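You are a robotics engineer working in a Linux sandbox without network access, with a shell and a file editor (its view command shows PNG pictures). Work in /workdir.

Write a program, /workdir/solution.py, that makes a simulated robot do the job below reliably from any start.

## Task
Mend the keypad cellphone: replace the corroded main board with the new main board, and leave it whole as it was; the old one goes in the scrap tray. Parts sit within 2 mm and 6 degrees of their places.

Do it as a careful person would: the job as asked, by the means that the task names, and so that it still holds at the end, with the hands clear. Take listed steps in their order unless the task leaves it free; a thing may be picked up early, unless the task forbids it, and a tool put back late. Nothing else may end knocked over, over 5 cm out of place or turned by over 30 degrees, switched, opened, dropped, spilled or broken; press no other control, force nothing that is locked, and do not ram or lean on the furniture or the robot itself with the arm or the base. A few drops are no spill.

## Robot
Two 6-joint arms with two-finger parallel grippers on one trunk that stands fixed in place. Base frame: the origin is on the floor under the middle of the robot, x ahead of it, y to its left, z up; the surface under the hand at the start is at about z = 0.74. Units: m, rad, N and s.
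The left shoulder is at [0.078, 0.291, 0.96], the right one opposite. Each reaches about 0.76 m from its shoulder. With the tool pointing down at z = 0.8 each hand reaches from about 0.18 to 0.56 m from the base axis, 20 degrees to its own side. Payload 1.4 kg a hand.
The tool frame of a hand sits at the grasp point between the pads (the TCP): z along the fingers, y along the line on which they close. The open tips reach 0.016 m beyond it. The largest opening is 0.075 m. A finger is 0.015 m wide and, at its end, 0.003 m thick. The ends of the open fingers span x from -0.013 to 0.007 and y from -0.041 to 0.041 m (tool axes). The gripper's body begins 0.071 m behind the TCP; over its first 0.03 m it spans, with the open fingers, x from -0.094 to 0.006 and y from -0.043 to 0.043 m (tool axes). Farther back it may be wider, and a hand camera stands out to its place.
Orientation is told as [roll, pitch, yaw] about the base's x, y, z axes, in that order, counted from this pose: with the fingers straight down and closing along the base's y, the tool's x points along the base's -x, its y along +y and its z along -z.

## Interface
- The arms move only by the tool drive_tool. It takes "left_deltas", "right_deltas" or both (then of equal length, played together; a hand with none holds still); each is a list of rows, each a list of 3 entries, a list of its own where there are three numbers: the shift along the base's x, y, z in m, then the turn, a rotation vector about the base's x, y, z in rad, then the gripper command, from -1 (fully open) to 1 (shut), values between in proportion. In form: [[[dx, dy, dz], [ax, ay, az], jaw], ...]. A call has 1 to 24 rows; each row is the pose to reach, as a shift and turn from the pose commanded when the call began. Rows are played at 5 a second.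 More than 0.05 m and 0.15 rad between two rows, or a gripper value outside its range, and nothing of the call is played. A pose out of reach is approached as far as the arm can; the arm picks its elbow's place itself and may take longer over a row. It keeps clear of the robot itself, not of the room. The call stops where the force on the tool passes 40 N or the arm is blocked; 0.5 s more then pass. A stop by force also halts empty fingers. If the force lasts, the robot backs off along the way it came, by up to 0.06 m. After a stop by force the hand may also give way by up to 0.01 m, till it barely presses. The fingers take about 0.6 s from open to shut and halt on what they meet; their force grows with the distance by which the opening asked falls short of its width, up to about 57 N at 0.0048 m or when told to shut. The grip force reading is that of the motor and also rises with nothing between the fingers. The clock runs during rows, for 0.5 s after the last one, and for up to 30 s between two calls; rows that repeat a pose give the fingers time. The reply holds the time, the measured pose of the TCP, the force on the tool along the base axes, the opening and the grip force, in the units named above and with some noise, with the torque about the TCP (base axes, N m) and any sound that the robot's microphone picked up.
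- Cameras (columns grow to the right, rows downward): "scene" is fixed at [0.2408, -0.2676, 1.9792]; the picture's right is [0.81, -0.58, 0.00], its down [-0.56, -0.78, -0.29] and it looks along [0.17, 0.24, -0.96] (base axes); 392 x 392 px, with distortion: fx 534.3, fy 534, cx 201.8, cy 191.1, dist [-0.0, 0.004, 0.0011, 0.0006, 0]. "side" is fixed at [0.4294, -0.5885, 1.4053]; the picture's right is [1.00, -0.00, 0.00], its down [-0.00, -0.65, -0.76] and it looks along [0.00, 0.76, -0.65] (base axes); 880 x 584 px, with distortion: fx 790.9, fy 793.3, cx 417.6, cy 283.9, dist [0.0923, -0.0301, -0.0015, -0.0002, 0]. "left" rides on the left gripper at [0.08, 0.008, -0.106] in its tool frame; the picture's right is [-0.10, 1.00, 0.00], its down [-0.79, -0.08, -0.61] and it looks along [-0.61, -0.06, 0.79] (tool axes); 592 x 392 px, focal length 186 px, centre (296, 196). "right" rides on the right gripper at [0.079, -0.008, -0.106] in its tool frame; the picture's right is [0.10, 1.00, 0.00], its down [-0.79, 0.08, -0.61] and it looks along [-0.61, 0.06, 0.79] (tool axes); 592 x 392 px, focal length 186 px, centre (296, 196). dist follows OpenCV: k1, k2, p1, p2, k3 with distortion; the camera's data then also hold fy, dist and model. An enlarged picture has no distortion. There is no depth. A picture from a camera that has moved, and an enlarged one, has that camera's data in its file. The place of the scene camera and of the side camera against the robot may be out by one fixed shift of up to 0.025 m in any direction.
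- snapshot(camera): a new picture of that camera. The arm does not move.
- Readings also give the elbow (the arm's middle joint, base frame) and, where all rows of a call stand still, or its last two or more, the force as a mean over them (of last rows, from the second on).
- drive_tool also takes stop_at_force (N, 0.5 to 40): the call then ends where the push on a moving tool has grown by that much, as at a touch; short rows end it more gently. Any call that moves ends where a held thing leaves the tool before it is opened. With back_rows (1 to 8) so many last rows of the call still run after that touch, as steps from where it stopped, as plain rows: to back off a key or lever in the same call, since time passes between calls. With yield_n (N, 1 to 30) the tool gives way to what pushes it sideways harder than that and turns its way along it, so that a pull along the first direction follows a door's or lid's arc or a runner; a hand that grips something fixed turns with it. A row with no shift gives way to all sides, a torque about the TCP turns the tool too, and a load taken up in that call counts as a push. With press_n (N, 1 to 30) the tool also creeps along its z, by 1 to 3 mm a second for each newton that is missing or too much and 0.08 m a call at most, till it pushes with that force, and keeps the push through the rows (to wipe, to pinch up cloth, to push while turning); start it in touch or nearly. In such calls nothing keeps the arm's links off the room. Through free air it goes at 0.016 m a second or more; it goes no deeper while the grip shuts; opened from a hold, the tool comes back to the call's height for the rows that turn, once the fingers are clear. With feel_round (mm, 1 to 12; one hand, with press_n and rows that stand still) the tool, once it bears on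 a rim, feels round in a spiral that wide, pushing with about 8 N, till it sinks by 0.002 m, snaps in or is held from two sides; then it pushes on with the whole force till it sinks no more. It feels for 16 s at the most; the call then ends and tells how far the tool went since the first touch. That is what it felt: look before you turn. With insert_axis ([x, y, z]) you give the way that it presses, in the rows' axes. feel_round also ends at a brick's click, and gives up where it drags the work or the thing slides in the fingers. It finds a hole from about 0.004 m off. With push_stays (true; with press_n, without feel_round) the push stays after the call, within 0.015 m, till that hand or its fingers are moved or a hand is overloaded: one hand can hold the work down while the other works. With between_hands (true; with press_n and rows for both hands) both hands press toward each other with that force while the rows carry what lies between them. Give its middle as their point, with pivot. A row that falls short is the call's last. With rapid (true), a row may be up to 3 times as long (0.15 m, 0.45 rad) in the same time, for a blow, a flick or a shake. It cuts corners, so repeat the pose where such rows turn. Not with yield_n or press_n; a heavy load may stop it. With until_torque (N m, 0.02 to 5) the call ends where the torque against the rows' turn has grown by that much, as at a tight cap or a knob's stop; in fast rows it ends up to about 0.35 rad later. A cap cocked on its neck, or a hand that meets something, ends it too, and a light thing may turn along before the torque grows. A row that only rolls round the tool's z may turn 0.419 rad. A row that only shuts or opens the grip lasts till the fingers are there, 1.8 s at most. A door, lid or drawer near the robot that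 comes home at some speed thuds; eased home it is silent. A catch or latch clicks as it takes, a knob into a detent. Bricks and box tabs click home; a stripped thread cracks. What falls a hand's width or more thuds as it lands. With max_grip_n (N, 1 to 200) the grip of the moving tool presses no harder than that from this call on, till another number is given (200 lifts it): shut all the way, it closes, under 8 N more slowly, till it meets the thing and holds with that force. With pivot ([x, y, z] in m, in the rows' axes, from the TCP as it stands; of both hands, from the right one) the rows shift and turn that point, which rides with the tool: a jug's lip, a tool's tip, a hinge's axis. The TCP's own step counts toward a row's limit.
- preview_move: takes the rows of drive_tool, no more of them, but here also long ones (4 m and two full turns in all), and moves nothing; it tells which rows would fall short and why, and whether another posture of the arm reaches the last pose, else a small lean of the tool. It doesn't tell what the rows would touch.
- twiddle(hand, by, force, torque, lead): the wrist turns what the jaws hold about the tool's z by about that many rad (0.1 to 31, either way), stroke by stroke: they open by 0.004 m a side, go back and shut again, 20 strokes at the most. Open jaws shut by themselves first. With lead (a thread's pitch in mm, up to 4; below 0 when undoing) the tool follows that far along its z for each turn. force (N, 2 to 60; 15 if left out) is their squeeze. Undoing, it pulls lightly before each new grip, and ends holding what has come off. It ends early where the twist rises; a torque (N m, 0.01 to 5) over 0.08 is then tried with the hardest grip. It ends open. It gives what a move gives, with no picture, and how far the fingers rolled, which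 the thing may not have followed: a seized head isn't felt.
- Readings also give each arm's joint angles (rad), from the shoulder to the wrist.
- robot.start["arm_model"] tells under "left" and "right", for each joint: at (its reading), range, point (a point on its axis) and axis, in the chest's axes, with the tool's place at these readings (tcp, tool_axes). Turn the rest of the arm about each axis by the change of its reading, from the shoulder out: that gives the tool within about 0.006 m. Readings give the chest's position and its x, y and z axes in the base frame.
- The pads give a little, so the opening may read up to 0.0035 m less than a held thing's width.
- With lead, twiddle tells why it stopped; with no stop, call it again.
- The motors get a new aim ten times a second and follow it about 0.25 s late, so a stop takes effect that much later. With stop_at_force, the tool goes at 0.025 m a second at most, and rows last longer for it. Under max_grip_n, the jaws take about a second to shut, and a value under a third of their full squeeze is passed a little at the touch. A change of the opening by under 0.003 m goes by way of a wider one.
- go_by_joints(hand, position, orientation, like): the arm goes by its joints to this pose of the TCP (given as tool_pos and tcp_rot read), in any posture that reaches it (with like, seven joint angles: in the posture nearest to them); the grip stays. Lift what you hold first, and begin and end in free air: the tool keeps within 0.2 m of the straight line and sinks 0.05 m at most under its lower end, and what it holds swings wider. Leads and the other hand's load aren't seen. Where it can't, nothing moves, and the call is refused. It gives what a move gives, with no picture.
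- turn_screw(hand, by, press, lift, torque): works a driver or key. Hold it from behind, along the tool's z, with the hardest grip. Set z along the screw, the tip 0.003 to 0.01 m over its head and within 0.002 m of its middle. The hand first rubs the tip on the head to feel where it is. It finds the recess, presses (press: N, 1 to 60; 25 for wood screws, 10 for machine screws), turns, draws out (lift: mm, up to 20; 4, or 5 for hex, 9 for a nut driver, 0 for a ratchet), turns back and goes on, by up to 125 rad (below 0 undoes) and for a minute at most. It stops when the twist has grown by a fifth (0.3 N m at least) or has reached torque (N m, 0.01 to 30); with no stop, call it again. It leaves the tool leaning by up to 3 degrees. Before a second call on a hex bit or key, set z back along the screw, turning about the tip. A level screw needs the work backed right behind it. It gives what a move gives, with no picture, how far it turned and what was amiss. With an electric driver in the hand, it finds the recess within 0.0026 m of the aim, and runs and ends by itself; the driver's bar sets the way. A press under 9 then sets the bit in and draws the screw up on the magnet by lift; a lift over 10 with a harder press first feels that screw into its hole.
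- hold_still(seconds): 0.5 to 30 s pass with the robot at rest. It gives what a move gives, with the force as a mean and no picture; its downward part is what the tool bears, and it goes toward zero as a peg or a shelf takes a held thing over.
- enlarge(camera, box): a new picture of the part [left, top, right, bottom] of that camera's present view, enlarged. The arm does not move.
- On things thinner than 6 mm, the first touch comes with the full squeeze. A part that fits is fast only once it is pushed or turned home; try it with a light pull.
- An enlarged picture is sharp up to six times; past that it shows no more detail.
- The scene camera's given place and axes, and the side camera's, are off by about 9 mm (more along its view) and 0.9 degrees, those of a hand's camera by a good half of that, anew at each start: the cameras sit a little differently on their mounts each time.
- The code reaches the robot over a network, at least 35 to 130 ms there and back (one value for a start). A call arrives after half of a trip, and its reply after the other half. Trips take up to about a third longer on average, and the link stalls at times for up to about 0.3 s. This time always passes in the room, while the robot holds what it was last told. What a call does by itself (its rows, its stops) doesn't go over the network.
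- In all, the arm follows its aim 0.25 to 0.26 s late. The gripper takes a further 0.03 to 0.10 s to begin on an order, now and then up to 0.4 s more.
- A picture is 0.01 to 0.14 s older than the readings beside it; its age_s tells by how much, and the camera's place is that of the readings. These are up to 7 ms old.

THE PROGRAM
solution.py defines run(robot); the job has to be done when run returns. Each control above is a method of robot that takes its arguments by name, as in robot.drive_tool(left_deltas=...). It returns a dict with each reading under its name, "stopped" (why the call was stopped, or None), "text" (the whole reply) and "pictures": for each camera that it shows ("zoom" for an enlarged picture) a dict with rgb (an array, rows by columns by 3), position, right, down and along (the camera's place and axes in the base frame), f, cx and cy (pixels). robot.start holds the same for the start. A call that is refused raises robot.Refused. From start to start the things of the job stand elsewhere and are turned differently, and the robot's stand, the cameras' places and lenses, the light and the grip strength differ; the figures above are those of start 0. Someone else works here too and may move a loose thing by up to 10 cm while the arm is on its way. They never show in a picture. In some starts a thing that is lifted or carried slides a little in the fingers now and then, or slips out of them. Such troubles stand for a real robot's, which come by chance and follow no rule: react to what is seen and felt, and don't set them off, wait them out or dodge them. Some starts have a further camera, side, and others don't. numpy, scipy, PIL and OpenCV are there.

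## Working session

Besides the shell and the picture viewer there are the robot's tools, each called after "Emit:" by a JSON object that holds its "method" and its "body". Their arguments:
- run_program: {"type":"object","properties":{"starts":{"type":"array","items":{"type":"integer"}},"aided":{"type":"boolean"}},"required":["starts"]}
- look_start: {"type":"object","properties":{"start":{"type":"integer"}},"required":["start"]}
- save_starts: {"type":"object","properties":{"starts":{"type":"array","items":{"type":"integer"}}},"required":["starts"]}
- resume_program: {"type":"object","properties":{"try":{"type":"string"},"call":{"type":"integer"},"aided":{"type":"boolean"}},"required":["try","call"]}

Start 0 reads:
time_s: 0.0
left_tool_pos: [0.2979, 0.1522, 0.966]
left_tcp_rot: [0.004, -0.002, 0.0]
left_contact_force: [0.0, -0.2, -0.1]
left_moment: [0.02, 0.01, 0.01]
left_grip_width: 0.0751
left_finger_force: 0.0
left_joint angles: [0.485, 0.178, 0.0, 1.688, 1.276, 1.574, 0.485]
left_elbow: [0.1215, 0.2682, 1.2202]
right_tool_pos: [0.3142, -0.112, 0.9654]
right_tcp_rot: [0.003, 0.0, 0.004]
right_contact_force: [-0.3, -0.2, 0.1]
right_moment: [-0.03, 0.01, 0.01]
right_grip_width: 0.0752
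right_finger_force: 0.2
right_joint angles: [0.562, 0.307, 0.0, 1.527, 1.306, 1.567, 0.557]
right_elbow: [0.1454, -0.2483, 1.2094]
chest position: [0.0001, -0.0001, 0.9602]
chest axes: [[1.0, 0.0004, 0.0], [-0.0004, 1.0, 0.0], [0.0, 0.0, 1.0]]
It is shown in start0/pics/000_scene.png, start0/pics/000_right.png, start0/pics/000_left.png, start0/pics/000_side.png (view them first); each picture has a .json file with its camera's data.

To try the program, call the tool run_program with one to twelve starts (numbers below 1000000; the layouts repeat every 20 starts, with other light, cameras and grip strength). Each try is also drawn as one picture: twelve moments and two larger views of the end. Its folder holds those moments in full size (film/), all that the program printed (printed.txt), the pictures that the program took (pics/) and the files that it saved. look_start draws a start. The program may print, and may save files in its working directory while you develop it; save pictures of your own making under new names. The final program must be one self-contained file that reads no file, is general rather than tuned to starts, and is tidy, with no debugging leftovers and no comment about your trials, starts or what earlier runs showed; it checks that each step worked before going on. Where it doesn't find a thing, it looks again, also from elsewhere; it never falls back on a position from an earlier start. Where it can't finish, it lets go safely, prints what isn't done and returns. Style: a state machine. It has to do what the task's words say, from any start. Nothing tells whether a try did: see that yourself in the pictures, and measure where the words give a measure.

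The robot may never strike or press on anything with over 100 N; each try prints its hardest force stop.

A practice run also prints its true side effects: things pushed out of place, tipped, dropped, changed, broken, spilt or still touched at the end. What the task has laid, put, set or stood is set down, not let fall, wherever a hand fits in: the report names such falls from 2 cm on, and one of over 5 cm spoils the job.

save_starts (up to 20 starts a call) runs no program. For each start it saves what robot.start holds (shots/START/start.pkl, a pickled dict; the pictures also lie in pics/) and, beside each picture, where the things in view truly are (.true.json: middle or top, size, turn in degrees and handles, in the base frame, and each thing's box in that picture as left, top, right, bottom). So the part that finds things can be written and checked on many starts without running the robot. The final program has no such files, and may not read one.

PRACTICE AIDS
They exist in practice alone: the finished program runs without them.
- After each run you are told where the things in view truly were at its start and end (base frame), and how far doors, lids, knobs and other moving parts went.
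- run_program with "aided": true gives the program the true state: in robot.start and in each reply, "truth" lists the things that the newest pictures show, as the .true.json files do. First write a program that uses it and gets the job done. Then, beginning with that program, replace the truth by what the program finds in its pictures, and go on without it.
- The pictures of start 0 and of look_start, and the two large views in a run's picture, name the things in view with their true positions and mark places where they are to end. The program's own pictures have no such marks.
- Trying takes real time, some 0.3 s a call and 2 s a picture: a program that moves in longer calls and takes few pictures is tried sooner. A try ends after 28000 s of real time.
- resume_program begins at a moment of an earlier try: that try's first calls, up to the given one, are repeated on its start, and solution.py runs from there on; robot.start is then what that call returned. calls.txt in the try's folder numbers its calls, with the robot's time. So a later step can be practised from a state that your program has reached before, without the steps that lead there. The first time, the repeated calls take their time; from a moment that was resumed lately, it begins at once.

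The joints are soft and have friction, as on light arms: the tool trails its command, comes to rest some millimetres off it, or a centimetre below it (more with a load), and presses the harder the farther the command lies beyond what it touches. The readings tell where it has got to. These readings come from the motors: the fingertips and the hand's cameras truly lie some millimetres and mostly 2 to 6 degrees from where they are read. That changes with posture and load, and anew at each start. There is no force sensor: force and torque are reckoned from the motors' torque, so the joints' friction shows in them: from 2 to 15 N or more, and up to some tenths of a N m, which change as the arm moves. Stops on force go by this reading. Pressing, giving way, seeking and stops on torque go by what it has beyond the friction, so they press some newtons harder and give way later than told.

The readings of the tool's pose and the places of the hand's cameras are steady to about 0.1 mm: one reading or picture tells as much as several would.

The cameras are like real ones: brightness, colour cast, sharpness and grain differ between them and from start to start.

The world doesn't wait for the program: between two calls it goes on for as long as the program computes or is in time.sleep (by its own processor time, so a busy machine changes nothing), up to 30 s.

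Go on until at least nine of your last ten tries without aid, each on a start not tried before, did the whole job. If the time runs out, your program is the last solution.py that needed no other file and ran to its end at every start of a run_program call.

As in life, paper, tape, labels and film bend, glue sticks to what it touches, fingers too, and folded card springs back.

```bash
cd /workdir; ls -laR . | head -50; cat start0/pics/*.json; nproc; free -g; python3 -c "import cv2, numpy, scipy; print(cv2.__version__, numpy.__version__, scipy.__version__)"
```

```text
.:
total 16
drwxr-xr-x  4 agent agent 4096 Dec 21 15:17 .
drwxr-xr-x 22 root  root  4096 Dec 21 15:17 ..
drwxr-xr-x  2 agent agent 4096 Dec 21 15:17 pics
drwxr-xr-x  3 agent agent 4096 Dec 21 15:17 start0

./pics:
total 8
drwxr-xr-x 2 agent agent 4096 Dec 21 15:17 .
drwxr-xr-x 4 agent agent 4096 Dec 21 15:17 ..

./start0:
total 12
drwxr-xr-x 3 agent agent 4096 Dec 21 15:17 .
drwxr-xr-x 4 agent agent 4096 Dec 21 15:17 ..
drwxr-xr-x 2 agent agent 4096 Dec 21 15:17 pics

./start0/pics:
total 1432
drwxr-xr-x 2 agent agent   4096 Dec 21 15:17 .
drwxr-xr-x 3 agent agent   4096 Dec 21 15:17 ..
-rw-r--r-- 1 agent agent    196 Jan  1  1970 000_left.json
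-rw-r--r-- 1 agent agent 295407 Jan  1  1970 000_left.png
-rw-r--r-- 1 agent agent    198 Jan  1  1970 000_right.json
-rw-r--r-- 1 agent agent 290446 Jan  1  1970 000_right.png
-rw-r--r-- 1 agent agent    272 Jan  1  1970 000_scene.json
-rw-r--r-- 1 agent agent 211476 Jan  1  1970 000_scene.png
-rw-r--r-- 1 agent agent    275 Jan  1  1970 000_side.json
-rw-r--r-- 1 agent agent 638215 Jan  1  1970 000_side.png
{"position": [0.2187, 0.159, 1.0727], "right": [0.0981, 0.9951, 0.0041], "down": [0.7853, -0.0799, 0.614], "along": [0.6113, -0.057, -0.7894], "f": 186.5, "cx": 296.0, "cy": 196.0, "age_s": 0.021}{"position": [0.235, -0.1201, 1.0714], "right": [-0.1016, 0.9948, 0.0042], "down": [0.7863, 0.0777, 0.6129], "along": [0.6094, 0.0655, -0.7902], "f": 186.5, "cx": 296.0, "cy": 196.0, "age_s": 0.031}{"position": [0.2408, -0.2676, 1.9792], "right": [0.8143, -0.5805, 0.0], "down": [-0.5557, -0.7795, -0.2893], "along": [0.1679, 0.2355, -0.9572], "f": 534.3, "cx": 201.8, "cy": 191.1, "fy": 534.0, "dist": [-0.0, 0.004, 0.0011, 0.0006, 0], "model": "radial", "age_s": 0.03}{"position": [0.4294, -0.5885, 1.4053], "right": [1.0, -0.0019, 0.0], "down": [-0.0012, -0.6495, -0.7604], "along": [0.0014, 0.7604, -0.6495], "f": 790.9, "cx": 417.6, "cy": 283.9, "fy": 793.3, "dist": [0.0923, -0.0301, -0.0015, -0.0002, 0], "model": "radial", "age_s": 0.03}2
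               total        used        free      shared  buff/cache   available
Mem:               3           0           3           0           0           3
Swap:              0           0           0
4.12.0 2.3.5 1.16.1
```

View /workdir/start0/pics/000_scene.png

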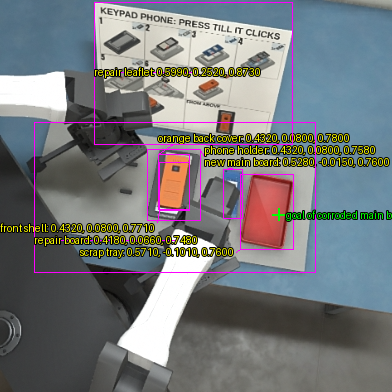

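View /workdir/start0/pics/000_side.png

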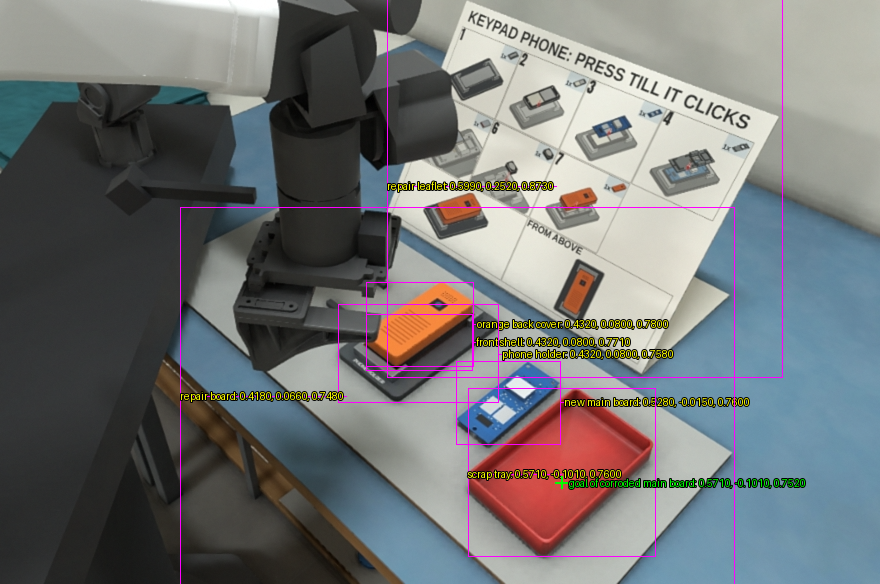

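View /workdir/start0/pics/000_left.png

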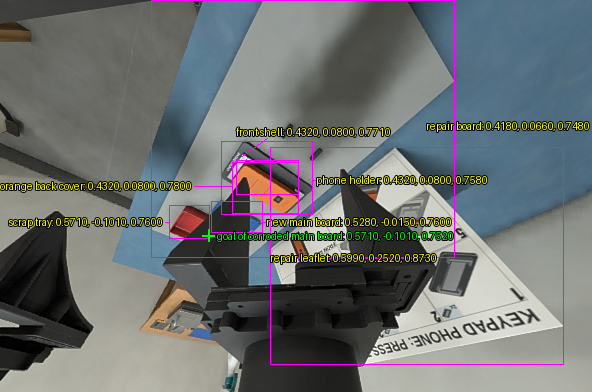

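View /workdir/start0/pics/000_right.png

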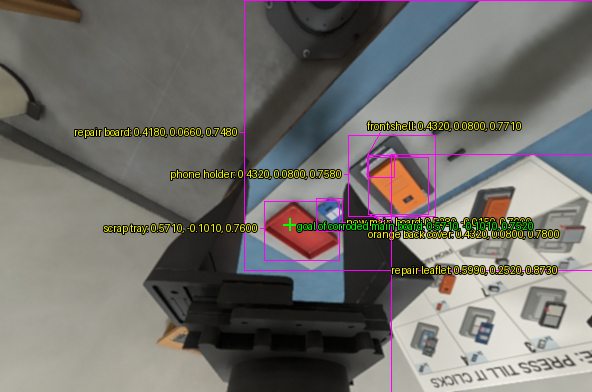

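Emit:
{"method": "save_starts", "body": {"starts": [0,1,2,3,4,5,6,7,8,9,10,11,12,13,14,15,16,17,18,19]}}

```text
shots/0: start.pkl, pics/000_scene.true.json, pics/000_right.true.json, pics/000_left.true.json, pics/000_side.true.json
shots/1: start.pkl, pics/000_scene.true.json, pics/000_right.true.json, pics/000_left.true.json, pics/000_side.true.json
shots/2: start.pkl, pics/000_scene.true.json, pics/000_right.true.json, pics/000_left.true.json, pics/000_side.true.json
shots/3: start.pkl, pics/000_scene.true.json, pics/000_right.true.json, pics/000_left.true.json, pics/000_side.true.json
shots/4: start.pkl, pics/000_scene.true.json, pics/000_right.true.json, pics/000_left.true.json, pics/000_side.true.json
shots/5: start.pkl, pics/000_scene.true.json, pics/000_right.true.json, pics/000_left.true.json, pics/000_side.true.json
shots/6: start.pkl, pics/000_scene.true.json, pics/000_right.true.json, pics/000_left.true.json, pics/000_side.true.json
shots/7: start.pkl, pics/000_scene.true.json, pics/000_right.true.json, pics/000_left.true.json, pics/000_side.true.json
shots/8: start.pkl, pics/000_scene.true.json, pics/000_right.true.json, pics/000_left.true.json, pics/000_side.true.json
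shots/9: start.pkl, pics/000_scene.true.json, pics/000_right.true.json, pics/000_left.true.json, pics/000_side.true.json
shots/10: start.pkl, pics/000_scene.true.json, pics/000_right.true.json, pics/000_left.true.json, pics/000_side.true.json
shots/11: start.pkl, pics/000_scene.true.json, pics/000_right.true.json, pics/000_left.true.json, pics/000_side.true.json
shots/12: start.pkl, pics/000_scene.true.json, pics/000_right.true.json, pics/000_left.true.json, pics/000_side.true.json
shots/13: start.pkl, pics/000_scene.true.json, pics/000_right.true.json, pics/000_left.true.json, pics/000_side.true.json
shots/14: start.pkl, pics/000_scene.true.json, pics/000_right.true.json, pics/000_left.true.json, pics/000_side.true.json
shots/15: start.pkl, pics/000_scene.true.json, pics/000_right.true.json, pics/000_left.true.json, pics/000_side.true.json
shots/16: start.pkl, pics/000_scene.true.json, pics/000_right.true.json, pics/000_left.true.json, pics/000_side.true.json
shots/17: start.pkl, pics/000_scene.true.json, pics/000_right.true.json, pics/000_left.true.json, pics/000_side.true.json
shots/18: start.pkl, pics/000_scene.true.json, pics/000_right.true.json, pics/000_left.true.json, pics/000_side.true.json
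shots/19: start.pkl, pics/000_scene.true.json, pics/000_right.true.json, pics/000_left.true.json, pics/000_side.true.json
```

```bash
cd /workdir; ls -R shots | head -40; cat shots/0/pics/*side.true.json
```

```text
shots:
0
1
10
11
12
13
14
15
16
17
18
19
2
3
4
5
6
7
8
9

shots/0:
pics
start.pkl

shots/0/pics:
000_left.json
000_left.png
000_left.true.json
000_right.json
000_right.png
000_right.true.json
000_scene.json
000_scene.png
000_scene.true.json
000_side.json
000_side.png
000_side.true.json

{"time_s": 0.0, "things": [{"name": "new main board", "centre": [0.528, -0.015, 0.76], "size": [0.045, 0.117, 0.008], "yaw": -45.0, "tilt": 0, "foot_top_z": [0.756, 0.764], "box": [456, 361, 560, 444]}, {"name": "front shell", "centre": [0.432, 0.08, 0.771], "size": [0.054, 0.126, 0.013], "yaw": -45.0, "tilt": 0, "foot_top_z": [0.764, 0.777], "box": [366, 314, 472, 370]}, {"name": "orange back cover", "centre": [0.432, 0.08, 0.78], "size": [0.054, 0.126, 0.015], "yaw": -45.0, "tilt": 0, "foot_top_z": [0.772, 0.787], "box": [366, 282, 473, 366]}, {"name": "scrap", "top": [0.571, -0.101, 0.752], "size": [0.094, 0.159], "yaw": 133.0}, {"name": "phone holder", "centre": [0.432, 0.08, 0.758], "size": [0.1, 0.17, 0.021], "yaw": -45.0, "tilt": 0, "foot_top_z": [0.748, 0.769], "box": [338, 304, 498, 402]}, {"name": "repair board", "centre": [0.418, 0.066, 0.748], "size": [0.66, 0.27, 0.016], "yaw": -45.0, "tilt": 0, "foot_top_z": [0.74, 0.756], "box": [180, 207, 734, 591]}, {"name": "scrap tray", "centre": [0.571, -0.101, 0.76], "size": [0.1, 0.165, 0.025], "yaw": 133.0, "tilt": 0, "foot_top_z": [0.748, 0.773], "box": [468, 388, 655, 556]}, {"name": "repair leaflet", "centre": [0.599, 0.252, 0.873], "size": [0.42, 0.193, 0.265], "yaw": -45.0, "tilt": 0, "foot_top_z": [0.74, 1.005],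 "box": [387, -4, 782, 377]}]}
```

```bash
cd /workdir; python3 -c "
import json,glob,pickle,os
for s in range(20):
    st=pickle.load(open(f'shots/{s}/start.pkl','rb'))
    print('==',s,list(st['pictures'].keys()), st['left_tool_pos'],st['right_tool_pos'],st['chest position'])
    th={}
    for f in glob.glob(f'shots/{s}/pics/*.true.json'):
        for t in json.load(open(f))['things']: th[t['name']]=t
    for n,t in sorted(th.items()):
        print('   ',n,t.get('centre',t.get('top')),t['size'],t['yaw'],t.get('foot_top_z'))
st=pickle.load(open('shots/0/start.pkl','rb'))
print(st.keys()); print(st['text']); print(st['arm_model'])
print(st['pictures']['side'].keys())
"
```

```text
== 0 ['scene', 'right', 'left', 'side'] [0.2979, 0.1522, 0.966] [0.3142, -0.112, 0.9654] [0.0001, -0.0001, 0.9602]
    front shell [0.432, 0.08, 0.771] [0.054, 0.126, 0.013] -45.0 [0.764, 0.777]
    new main board [0.528, -0.015, 0.76] [0.045, 0.117, 0.008] -45.0 [0.756, 0.764]
    orange back cover [0.432, 0.08, 0.78] [0.054, 0.126, 0.015] -45.0 [0.772, 0.787]
    phone holder [0.432, 0.08, 0.758] [0.1, 0.17, 0.021] -45.0 [0.748, 0.769]
    repair board [0.418, 0.066, 0.748] [0.66, 0.27, 0.016] -45.0 [0.74, 0.756]
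    repair leaflet [0.599, 0.252, 0.873] [0.42, 0.193, 0.265] -45.0 [0.74, 1.005]
    scrap [0.571, -0.101, 0.752] [0.094, 0.159] 133.0 None
    scrap tray [0.571, -0.101, 0.76] [0.1, 0.165, 0.025] 133.0 [0.748, 0.773]
== 1 ['scene', 'right', 'left', 'side'] [0.3498, 0.1843, 0.9654] [0.3178, -0.1021, 0.9652] [0.0, -0.0, 0.96]
    front shell [0.432, 0.08, 0.771] [0.054, 0.126, 0.013] -45.0 [0.764, 0.777]
    new main board [0.528, -0.015, 0.76] [0.045, 0.117, 0.008] -45.0 [0.756, 0.764]
    orange back cover [0.432, 0.08, 0.78] [0.054, 0.126, 0.015] -45.0 [0.772, 0.787]
    phone holder [0.432, 0.08, 0.758] [0.1, 0.17, 0.021] -45.0 [0.748, 0.769]
    repair board [0.418, 0.066, 0.748] [0.66, 0.27, 0.016] -45.0 [0.74, 0.756]
    repair leaflet [0.607, 0.248, 0.873] [0.42, 0.193, 0.265] -49.0 [0.74, 1.005]
    scrap [0.612, -0.1, 0.752] [0.094, 0.159] -45.0 None
    scrap tray [0.612, -0.1, 0.76] [0.1, 0.165, 0.025] -45.0 [0.748, 0.773]
== 2 ['scene', 'right', 'left', 'side'] [0.3252, 0.224, 0.9653] [0.2698, -0.0461, 0.9647] [-0.0, 0.0, 0.9601]
    front shell [0.503, 0.151, 0.771] [0.054, 0.126, 0.013] -45.0 [0.764, 0.777]
    new main board [0.598, 0.055, 0.76] [0.045, 0.117, 0.008] -45.0 [0.756, 0.764]
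    orange back cover [0.503, 0.151, 0.78] [0.054, 0.126, 0.015] -45.0 [0.772, 0.787]
    phone holder [0.503, 0.151, 0.758] [0.1, 0.17, 0.021] -45.0 [0.748, 0.769]
    repair board [0.489, 0.137, 0.748] [0.66, 0.27, 0.016] -45.0 [0.74, 0.756]
    repair leaflet [0.674, 0.319, 0.873] [0.42, 0.193, 0.265] -48.0 [0.74, 1.005]
    scrap [0.683, -0.029, 0.752] [0.094, 0.159] -45.0 None
== 3 ['scene', 'right', 'left', 'side'] [0.3318, 0.2136, 0.9657] [0.3099, -0.1224, 1.0021] [-0.0, -0.0, 0.9599]
    front shell [0.432, 0.08, 0.771] [0.054, 0.126, 0.013] -45.0 [0.764, 0.777]
    new main board [0.528, -0.016, 0.76] [0.045, 0.117, 0.008] -45.0 [0.756, 0.764]
    orange back cover [0.432, 0.08, 0.78] [0.054, 0.126, 0.015] -45.0 [0.772, 0.787]
    phone holder [0.432, 0.08, 0.758] [0.1, 0.17, 0.021] -45.0 [0.748, 0.769]
    repair board [0.418, 0.066, 0.748] [0.66, 0.27, 0.016] -45.0 [0.74, 0.756]
    repair leaflet [0.598, 0.246, 0.873] [0.42, 0.193, 0.265] -45.0 [0.74, 1.005]
    scrap [0.612, -0.1, 0.752] [0.094, 0.159] -45.0 None
    scrap tray [0.612, -0.1, 0.76] [0.1, 0.165, 0.025] -45.0 [0.748, 0.773]
== 4 ['scene', 'right', 'left', 'side'] [0.3326, 0.2141, 0.9656] [0.2691, -0.0422, 0.9651] [-0.0, 0.0, 0.9601]
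    front shell [0.361, 0.151, 0.771] [0.054, 0.126, 0.013] -45.0 [0.764, 0.777]
    new main board [0.457, 0.055, 0.76] [0.045, 0.117, 0.008] -45.0 [0.756, 0.764]
    orange back cover [0.361, 0.151, 0.78] [0.054, 0.126, 0.015] -45.0 [0.772, 0.787]
    phone holder [0.361, 0.151, 0.758] [0.1, 0.17, 0.021] -45.0 [0.748, 0.769]
    repair board [0.347, 0.136, 0.748] [0.66, 0.27, 0.016] -45.0 [0.74, 0.756]
    repair leaflet [0.539, 0.314, 0.873] [0.42, 0.193, 0.265] -48.0 [0.74, 1.005]
    scrap [0.542, -0.03, 0.752] [0.094, 0.159] -45.0 None
    scrap tray [0.542, -0.03, 0.76] [0.1, 0.165, 0.025] -45.0 [0.748, 0.773]
== 5 ['scene', 'right', 'left', 'side'] [0.304, 0.2475, 1.032] [0.2732, -0.0184, 0.9653] [0.0001, 0.0, 0.96]
    front shell [0.361, 0.151, 0.771] [0.054, 0.126, 0.013] -45.0 [0.764, 0.777]
    new main board [0.457, 0.055, 0.76] [0.045, 0.117, 0.008] -45.0 [0.756, 0.764]
    orange back cover [0.361, 0.151, 0.78] [0.054, 0.126, 0.015] -45.0 [0.772, 0.787]
    phone holder [0.361, 0.151, 0.758] [0.1, 0.17, 0.021] -45.0 [0.748, 0.769]
    repair board [0.347, 0.137, 0.748] [0.66, 0.27, 0.016] -45.0 [0.74, 0.756]
    repair leaflet [0.512, 0.332, 0.873] [0.42, 0.193, 0.265] -45.0 [0.74, 1.005]
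    scrap [0.542, -0.029, 0.752] [0.094, 0.159] -45.0 None
    scrap tray [0.542, -0.029, 0.76] [0.1, 0.165, 0.025] -45.0 [0.748, 0.773]
== 6 ['scene', 'right', 'left', 'side'] [0.3018, 0.1446, 0.9659] [0.2652, -0.0722, 1.0036] [0.0001, 0.0001, 0.9599]
    front shell [0.503, 0.08, 0.771] [0.054, 0.126, 0.013] -45.0 [0.764, 0.777]
    new main board [0.598, -0.016, 0.76] [0.045, 0.117, 0.008] -45.0 [0.756, 0.764]
    orange back cover [0.503, 0.08, 0.78] [0.054, 0.126, 0.015] -45.0 [0.772, 0.787]
    phone holder [0.503, 0.08, 0.758] [0.1, 0.17, 0.021] -45.0 [0.748, 0.769]
    repair board [0.489, 0.066, 0.748] [0.66, 0.27, 0.016] -45.0 [0.74, 0.756]
    repair leaflet [0.657, 0.255, 0.873] [0.42, 0.193, 0.265] -47.0 [0.74, 1.005]
    scrap [0.683, -0.1, 0.752] [0.094, 0.159] -45.0 None
== 7 ['scene', 'right', 'left', 'side'] [0.3499, 0.182, 0.9653] [0.3126, -0.1153, 0.9655] [0.0, -0.0002, 0.9599]
    front shell [0.432, 0.08, 0.771] [0.054, 0.126, 0.013] -45.0 [0.764, 0.777]
    new main board [0.528, -0.016, 0.76] [0.045, 0.117, 0.008] -45.0 [0.756, 0.764]
    orange back cover [0.432, 0.08, 0.78] [0.054, 0.126, 0.015] -45.0 [0.772, 0.787]
    phone holder [0.432, 0.08, 0.758] [0.1, 0.17, 0.021] -45.0 [0.748, 0.769]
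    repair board [0.418, 0.066, 0.748] [0.66, 0.27, 0.016] -45.0 [0.74, 0.756]
    repair leaflet [0.608, 0.246, 0.873] [0.42, 0.193, 0.265] -45.0 [0.74, 1.005]
    scrap [0.612, -0.1, 0.752] [0.094, 0.159] -45.0 None
    scrap tray [0.612, -0.1, 0.76] [0.1, 0.165, 0.025] -45.0 [0.748, 0.773]
== 8 ['scene', 'right', 'left', 'side'] [0.3337, 0.2128, 0.9648] [0.2664, -0.0611, 0.9917] [0.0001, 0.0002, 0.9603]
    front shell [0.432, 0.08, 0.771] [0.054, 0.126, 0.013] -45.0 [0.764, 0.777]
    new main board [0.528, -0.015, 0.76] [0.045, 0.117, 0.008] -45.0 [0.756, 0.764]
    orange back cover [0.432, 0.08, 0.78] [0.054, 0.126, 0.015] -45.0 [0.772, 0.787]
    phone holder [0.432, 0.08, 0.758] [0.1, 0.17, 0.021] -45.0 [0.748, 0.769]
    repair board [0.418, 0.066, 0.748] [0.66, 0.27, 0.016] -45.0 [0.74, 0.756]
    repair leaflet [0.593, 0.259, 0.873] [0.42, 0.193, 0.265] -45.0 [0.74, 1.005]
    scrap [0.612, -0.1, 0.752] [0.094, 0.159] -45.0 None
    scrap tray [0.612, -0.1, 0.76] [0.1, 0.165, 0.025] -45.0 [0.748, 0.773]
== 9 ['scene', 'right', 'left', 'side'] [0.2932, 0.1575, 0.9968] [0.2659, -0.0598, 0.9655] [0.0, 0.0001, 0.9602]
    front shell [0.432, 0.08, 0.771] [0.054, 0.126, 0.013] -45.0 [0.764, 0.777]
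    new main board [0.528, -0.015, 0.76] [0.045, 0.117, 0.008] -45.0 [0.756, 0.764]
    orange back cover [0.432, 0.08, 0.78] [0.054, 0.126, 0.015] -45.0 [0.772, 0.787]
    phone holder [0.432, 0.08, 0.758] [0.1, 0.17, 0.021] -45.0 [0.748, 0.769]
    repair board [0.418, 0.066, 0.748] [0.66, 0.27, 0.016] -45.0 [0.74, 0.756]
    repair leaflet [0.592, 0.245, 0.873] [0.42, 0.193, 0.265] -44.0 [0.74, 1.005]
    scrap [0.612, -0.1, 0.752] [0.094, 0.159] -45.0 None
    scrap tray [0.612, -0.1, 0.76] [0.1, 0.165, 0.025] -45.0 [0.748, 0.773]
== 10 ['scene', 'right', 'left', 'side'] [0.3309, 0.2137, 0.9645] [0.2652, -0.0645, 0.9659] [0.0, -0.0001, 0.96]
    front shell [0.432, 0.08, 0.771] [0.054, 0.126, 0.013] -45.0 [0.764, 0.777]
    new main board [0.528, -0.015, 0.76] [0.045, 0.117, 0.008] -45.0 [0.756, 0.764]
    orange back cover [0.432, 0.08, 0.78] [0.054, 0.126, 0.015] -45.0 [0.772, 0.787]
    phone holder [0.432, 0.08, 0.758] [0.1, 0.17, 0.021] -45.0 [0.748, 0.769]
    repair board [0.418, 0.066, 0.748] [0.66, 0.27, 0.016] -45.0 [0.74, 0.756]
    repair leaflet [0.581, 0.276, 0.873] [0.42, 0.193, 0.265] -49.0 [0.74, 1.005]
    scrap [0.612, -0.1, 0.752] [0.094, 0.159] -45.0 None
    scrap tray [0.612, -0.1, 0.76] [0.1, 0.165, 0.025] -45.0 [0.748, 0.773]
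== 11 ['scene', 'right', 'left', 'side'] [0.3112, 0.2413, 1.0027] [0.2673, -0.0559, 0.965] [-0.0002, 0.0001, 0.96]
    front shell [0.467, 0.186, 0.771] [0.054, 0.126, 0.013] -45.0 [0.764, 0.777]
    new main board [0.563, 0.091, 0.76] [0.045, 0.117, 0.008] -45.0 [0.756, 0.764]
    orange back cover [0.467, 0.186, 0.78] [0.054, 0.126, 0.015] -45.0 [0.772, 0.787]
    phone holder [0.467, 0.186, 0.758] [0.1, 0.17, 0.021] -45.0 [0.748, 0.769]
    repair board [0.453, 0.172, 0.748] [0.66, 0.27, 0.016] -45.0 [0.74, 0.756]
    repair leaflet [0.628, 0.364, 0.873] [0.42, 0.193, 0.265] -48.0 [0.74, 1.005]
    scrap [0.637, 0.028, 0.752] [0.094, 0.159] -53.0 None
    scrap tray [0.637, 0.028, 0.76] [0.1, 0.165, 0.025] -53.0 [0.748, 0.773]
== 12 ['scene', 'right', 'left', 'side'] [0.3481, 0.186, 0.9655] [0.3045, -0.1356, 0.9652] [0.0, -0.0002, 0.96]
    front shell [0.503, 0.08, 0.771] [0.054, 0.126, 0.013] -45.0 [0.764, 0.777]
    new main board [0.598, -0.015, 0.76] [0.045, 0.117, 0.008] -45.0 [0.756, 0.764]
    orange back cover [0.503, 0.08, 0.78] [0.054, 0.126, 0.015] -45.0 [0.772, 0.787]
    phone holder [0.503, 0.08, 0.758] [0.1, 0.17, 0.021] -45.0 [0.748, 0.769]
    repair board [0.489, 0.066, 0.748] [0.66, 0.27, 0.016] -45.0 [0.74, 0.756]
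    repair leaflet [0.671, 0.249, 0.873] [0.42, 0.193, 0.265] -42.0 [0.74, 1.005]
    scrap [0.683, -0.1, 0.752] [0.094, 0.159] -45.0 None
    scrap tray [0.683, -0.1, 0.76] [0.1, 0.165, 0.025] -45.0 [0.748, 0.773]
== 13 ['scene', 'right', 'left', 'side'] [0.335, 0.2104, 0.9894] [0.2707, -0.0431, 0.965] [-0.0, 0.0002, 0.9602]
    front shell [0.467, 0.115, 0.771] [0.054, 0.126, 0.013] -45.0 [0.764, 0.777]
    new main board [0.563, 0.02, 0.76] [0.045, 0.117, 0.008] -45.0 [0.756, 0.764]
    orange back cover [0.467, 0.115, 0.78] [0.054, 0.126, 0.015] -45.0 [0.772, 0.787]
    phone holder [0.467, 0.115, 0.758] [0.1, 0.17, 0.021] -45.0 [0.748, 0.769]
    repair board [0.453, 0.101, 0.748] [0.66, 0.27, 0.016] -45.0 [0.74, 0.756]
    repair leaflet [0.635, 0.288, 0.873] [0.42, 0.193, 0.265] -43.0 [0.74, 1.005]
    scrap [0.648, -0.065, 0.752] [0.094, 0.159] -45.0 None
    scrap tray [0.648, -0.065, 0.76] [0.1, 0.165, 0.025] -45.0 [0.748, 0.773]
== 14 ['scene', 'right', 'left', 'side'] [0.3523, 0.2301, 0.9654] [0.2634, -0.0778, 1.0169] [0.0002, 0.0001, 0.96]
    front shell [0.432, 0.08, 0.771] [0.054, 0.126, 0.013] -45.0 [0.764, 0.777]
    new main board [0.528, -0.016, 0.76] [0.045, 0.117, 0.008] -45.0 [0.756, 0.764]
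    orange back cover [0.432, 0.08, 0.78] [0.054, 0.126, 0.015] -45.0 [0.772, 0.787]
    phone holder [0.432, 0.08, 0.758] [0.1, 0.17, 0.021] -45.0 [0.748, 0.769]
    repair board [0.418, 0.066, 0.748] [0.66, 0.27, 0.016] -45.0 [0.74, 0.756]
    repair leaflet [0.602, 0.248, 0.873] [0.42, 0.193, 0.265] -43.0 [0.74, 1.005]
    scrap [0.612, -0.1, 0.752] [0.094, 0.159] -45.0 None
    scrap tray [0.612, -0.1, 0.76] [0.1, 0.165, 0.025] -45.0 [0.748, 0.773]
== 15 ['scene', 'right', 'left', 'side'] [0.3158, 0.1092, 0.9662] [0.3166, -0.1063, 0.9874] [0.0001, 0.0002, 0.9604]
    front shell [0.467, 0.045, 0.771] [0.054, 0.126, 0.013] -45.0 [0.764, 0.777]
    new main board [0.563, -0.051, 0.76] [0.045, 0.117, 0.008] -45.0 [0.756, 0.764]
    orange back cover [0.467, 0.045, 0.78] [0.054, 0.126, 0.015] -45.0 [0.772, 0.787]
    phone holder [0.467, 0.045, 0.758] [0.1, 0.17, 0.021] -45.0 [0.748, 0.769]
    repair board [0.453, 0.03, 0.748] [0.66, 0.27, 0.016] -45.0 [0.74, 0.756]
    repair leaflet [0.622, 0.22, 0.873] [0.42, 0.193, 0.265] -47.0 [0.74, 1.005]
    scrap [0.648, -0.136, 0.752] [0.094, 0.159] -45.0 None
    scrap tray [0.648, -0.136, 0.76] [0.1, 0.165, 0.025] -45.0 [0.748, 0.773]
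== 16 ['scene', 'right', 'left', 'side'] [0.325, 0.2255, 0.9662] [0.2722, -0.024, 0.9644] [0.0, 0.0, 0.9598]
    front shell [0.467, 0.186, 0.771] [0.054, 0.126, 0.013] -45.0 [0.764, 0.777]
    new main board [0.563, 0.091, 0.76] [0.045, 0.117, 0.008] -45.0 [0.756, 0.764]
    orange back cover [0.467, 0.186, 0.78] [0.054, 0.126, 0.015] -45.0 [0.772, 0.787]
    phone holder [0.467, 0.186, 0.758] [0.1, 0.17, 0.021] -45.0 [0.748, 0.769]
    repair board [0.453, 0.172, 0.748] [0.66, 0.27, 0.016] -45.0 [0.74, 0.756]
    repair leaflet [0.642, 0.351, 0.873] [0.42, 0.193, 0.265] -44.0 [0.74, 1.005]
    scrap [0.648, 0.006, 0.752] [0.094, 0.159] -45.0 None
    scrap tray [0.648, 0.006, 0.76] [0.1, 0.165, 0.025] -45.0 [0.748, 0.773]
== 17 ['scene', 'right', 'left', 'side'] [0.3312, 0.2164, 1.0003] [0.3057, -0.1327, 0.9978] [0.0002, 0.0, 0.96]
    front shell [0.432, 0.08, 0.771] [0.054, 0.126, 0.013] -45.0 [0.764, 0.777]
    new main board [0.528, -0.016, 0.76] [0.045, 0.117, 0.008] -45.0 [0.756, 0.764]
    orange back cover [0.432, 0.08, 0.78] [0.054, 0.126, 0.015] -45.0 [0.772, 0.787]
    phone holder [0.432, 0.08, 0.758] [0.1, 0.17, 0.021] -45.0 [0.748, 0.769]
    repair board [0.418, 0.066, 0.748] [0.66, 0.27, 0.016] -45.0 [0.74, 0.756]
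    repair leaflet [0.597, 0.246, 0.873] [0.42, 0.193, 0.265] -43.0 [0.74, 1.005]
    scrap [0.612, -0.1, 0.752] [0.094, 0.159] -45.0 None
    scrap tray [0.612, -0.1, 0.76] [0.1, 0.165, 0.025] -45.0 [0.748, 0.773]
== 18 ['scene', 'right', 'left', 'side'] [0.3298, 0.2224, 0.9662] [0.3184, -0.1022, 0.9651] [0.0001, 0.0001, 0.9601]
    front shell [0.397, 0.115, 0.771] [0.054, 0.126, 0.013] -45.0 [0.764, 0.777]
    new main board [0.492, 0.02, 0.76] [0.045, 0.117, 0.008] -45.0 [0.756, 0.764]
    orange back cover [0.397, 0.115, 0.78] [0.054, 0.126, 0.015] -45.0 [0.772, 0.787]
    phone holder [0.397, 0.115, 0.758] [0.1, 0.17, 0.021] -45.0 [0.748, 0.769]
    repair board [0.383, 0.101, 0.748] [0.66, 0.27, 0.016] -45.0 [0.74, 0.756]
    repair leaflet [0.554, 0.296, 0.873] [0.42, 0.193, 0.265] -43.0 [0.74, 1.005]
    scrap [0.577, -0.065, 0.752] [0.094, 0.159] -45.0 None
    scrap tray [0.577, -0.065, 0.76] [0.1, 0.165, 0.025] -45.0 [0.748, 0.773]
== 19 ['scene', 'right', 'left', 'side'] [0.3256, 0.2237, 1.0054] [0.2668, -0.0585, 0.965] [0.0001, -0.0001, 0.96]
    front shell [0.397, 0.115, 0.771] [0.054, 0.126, 0.013] -45.0 [0.764, 0.777]
    new main board [0.492, 0.02, 0.76] [0.045, 0.117, 0.008] -45.0 [0.756, 0.764]
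    orange back cover [0.397, 0.115, 0.78] [0.054, 0.126, 0.015] -45.0 [0.772, 0.787]
    phone holder [0.397, 0.115, 0.758] [0.1, 0.17, 0.021] -45.0 [0.748, 0.769]
    repair board [0.383, 0.101, 0.748] [0.66, 0.27, 0.016] -45.0 [0.74, 0.756]
    repair leaflet [0.564, 0.275, 0.873] [0.42, 0.193, 0.265] -46.0 [0.74, 1.005]
    scrap [0.577, -0.065, 0.752] [0.094, 0.159] -45.0 None
    scrap tray [0.577, -0.065, 0.76] [0.1, 0.165, 0.025] -45.0 [0.748, 0.773]
dict_keys(['stopped', 'text', 'time_s', 'left_tool_pos', 'left_tcp_rot', 'left_contact_force', 'left_moment', 'left_grip_width', 'left_finger_force', 'left_joint angles', 'left_elbow', 'right_tool_pos', 'right_tcp_rot', 'right_contact_force', 'right_moment', 'right_grip_width', 'right_finger_force', 'right_joint angles', 'right_elbow', 'chest position', 'chest axes', 'pictures', 'arm_model'])
time_s: 0.0
left_tool_pos: [0.2979, 0.1522, 0.966]
left_tcp_rot: [0.004, -0.002, 0.0]
left_contact_force: [0.0, -0.2, -0.1]
left_moment: [0.02, 0.01, 0.01]
left_grip_width: 0.0751
left_finger_force: 0.0
left_joint angles: [0.485, 0.178, 0.0, 1.688, 1.276, 1.574, 0.485]
left_elbow: [0.1215, 0.2682, 1.2202]
right_tool_pos: [0.3142, -0.112, 0.9654]
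right_tcp_rot: [0.003, 0.0, 0.004]
right_contact_force: [-0.3, -0.2, 0.1]
right_moment: [-0.03, 0.01, 0.01]
right_grip_width: 0.0752
right_finger_force: 0.2
right_joint angles: [0.562, 0.307, 0.0, 1.527, 1.306, 1.567, 0.557]
right_elbow: [0.1454, -0.2483, 1.2094]
chest position: [0.0001, -0.0001, 0.9602]
chest axes: [[1.0, 0.0004, 0.0], [-0.0004, 1.0, 0.0], [0.0, 0.0, 1.0]]
{'left': {'at': [0.4852, 0.17715, 0.0, 1.68773, 1.27653, 1.57464, 0.48485], 'range': [[-2.58309, 3.01942], [-1.53589, 2.05949], [0.0, 0.0], [0.03491, 3.05433], [-1.53589, 1.53589], [0.03491, 3.10669], [-2.05949, 2.05949]], 'point': [[0.06, 0.3, -0.0409], [0.0777, 0.2906, 0.0], [0.0777, 0.2906, 0.0], [0.1188, 0.2689, 0.2599], [0.3416, 0.1515, 0.2462], [0.3766, 0.1331, 0.1722], [0.3417, 0.1516, 0.1369]], 'axis': [[0.0, 0.0, -1.0], [0.4664, 0.8846, 0.0], [0.0, 0.0, 0.0], [0.4664, 0.8846, 0.0], [0.4664, 0.8846, 0.0], [0.8846, -0.4664, 0.0], [-0.0018, -0.0034, 1.0]], 'slides': [False, False, False, False, False, False, False], 'tcp': [0.298, 0.1521, 0.0059], 'tool_axes': [[-1.0, 0.0004, -0.0018], [0.0004, 1.0, 0.0034], [0.0018, 0.0034, -1.0]]}, 'right': {'at': [0.56112, 0.30753, 0.0, 1.52646, 1.30603, 1.56713, 0.55728], 'range': [[-2.58309, 3.01942], [-1.53589, 2.05949], [0.0, 0.0], [0.03491, 3.05433], [-1.53589, 1.53589], [0.03491, 3.10669], [-2.05949, 2.05949]], 'point': [[0.06, -0.3, -0.0409], [0.0769, -0.2893, 0.0], [0.0769, -0.2893, 0.0], [0.1446, -0.2468, 0.2516], [0.3581, -0.1126, 0.2458], [0.3916, -0.0915, 0.1719], [0.3582, -0.1124, 0.1365]], 'axis': [[0.0, 0.0, 1.0], [-0.5322, 0.8466, 0.0], [0.0, 0.0, 0.0], [-0.5322, 0.8466, 0.0], [-0.5322, 0.8466, 0.0], [-0.8466, -0.5322, -0.0016], [-0.0006, 0.0039, -1.0]], 'slides': [False, False, False, False, False, False, False], 'tcp': [0.3141, -0.1121, 0.0055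], 'tool_axes': [[-1.0, -0.0039, 0.0005], [-0.0039, 1.0, 0.0039], [-0.0006, 0.0039, -1.0]]}}
dict_keys(['position', 'right', 'down', 'along', 'f', 'cx', 'cy', 'fy', 'dist', 'model', 'age_s', 'rgb'])
```

```bash
cd /workdir; python3 -c "
from PIL import Image
import os
W=Image.new('RGB',(5*392,4*392))
for s in range(20):
    W.paste(Image.open(f'shots/{s}/pics/000_scene.png'),((s%5)*392,(s//5)*392))
W.save('pics/m_scene.png')
W=Image.new('RGB',(4*440,5*292))
for s in range(20):
    W.paste(Image.open(f'shots/{s}/pics/000_side.png').resize((440,292)),((s%4)*440,(s//4)*292))
W.save('pics/m_side.png')
"
```

```text
(no output)
```

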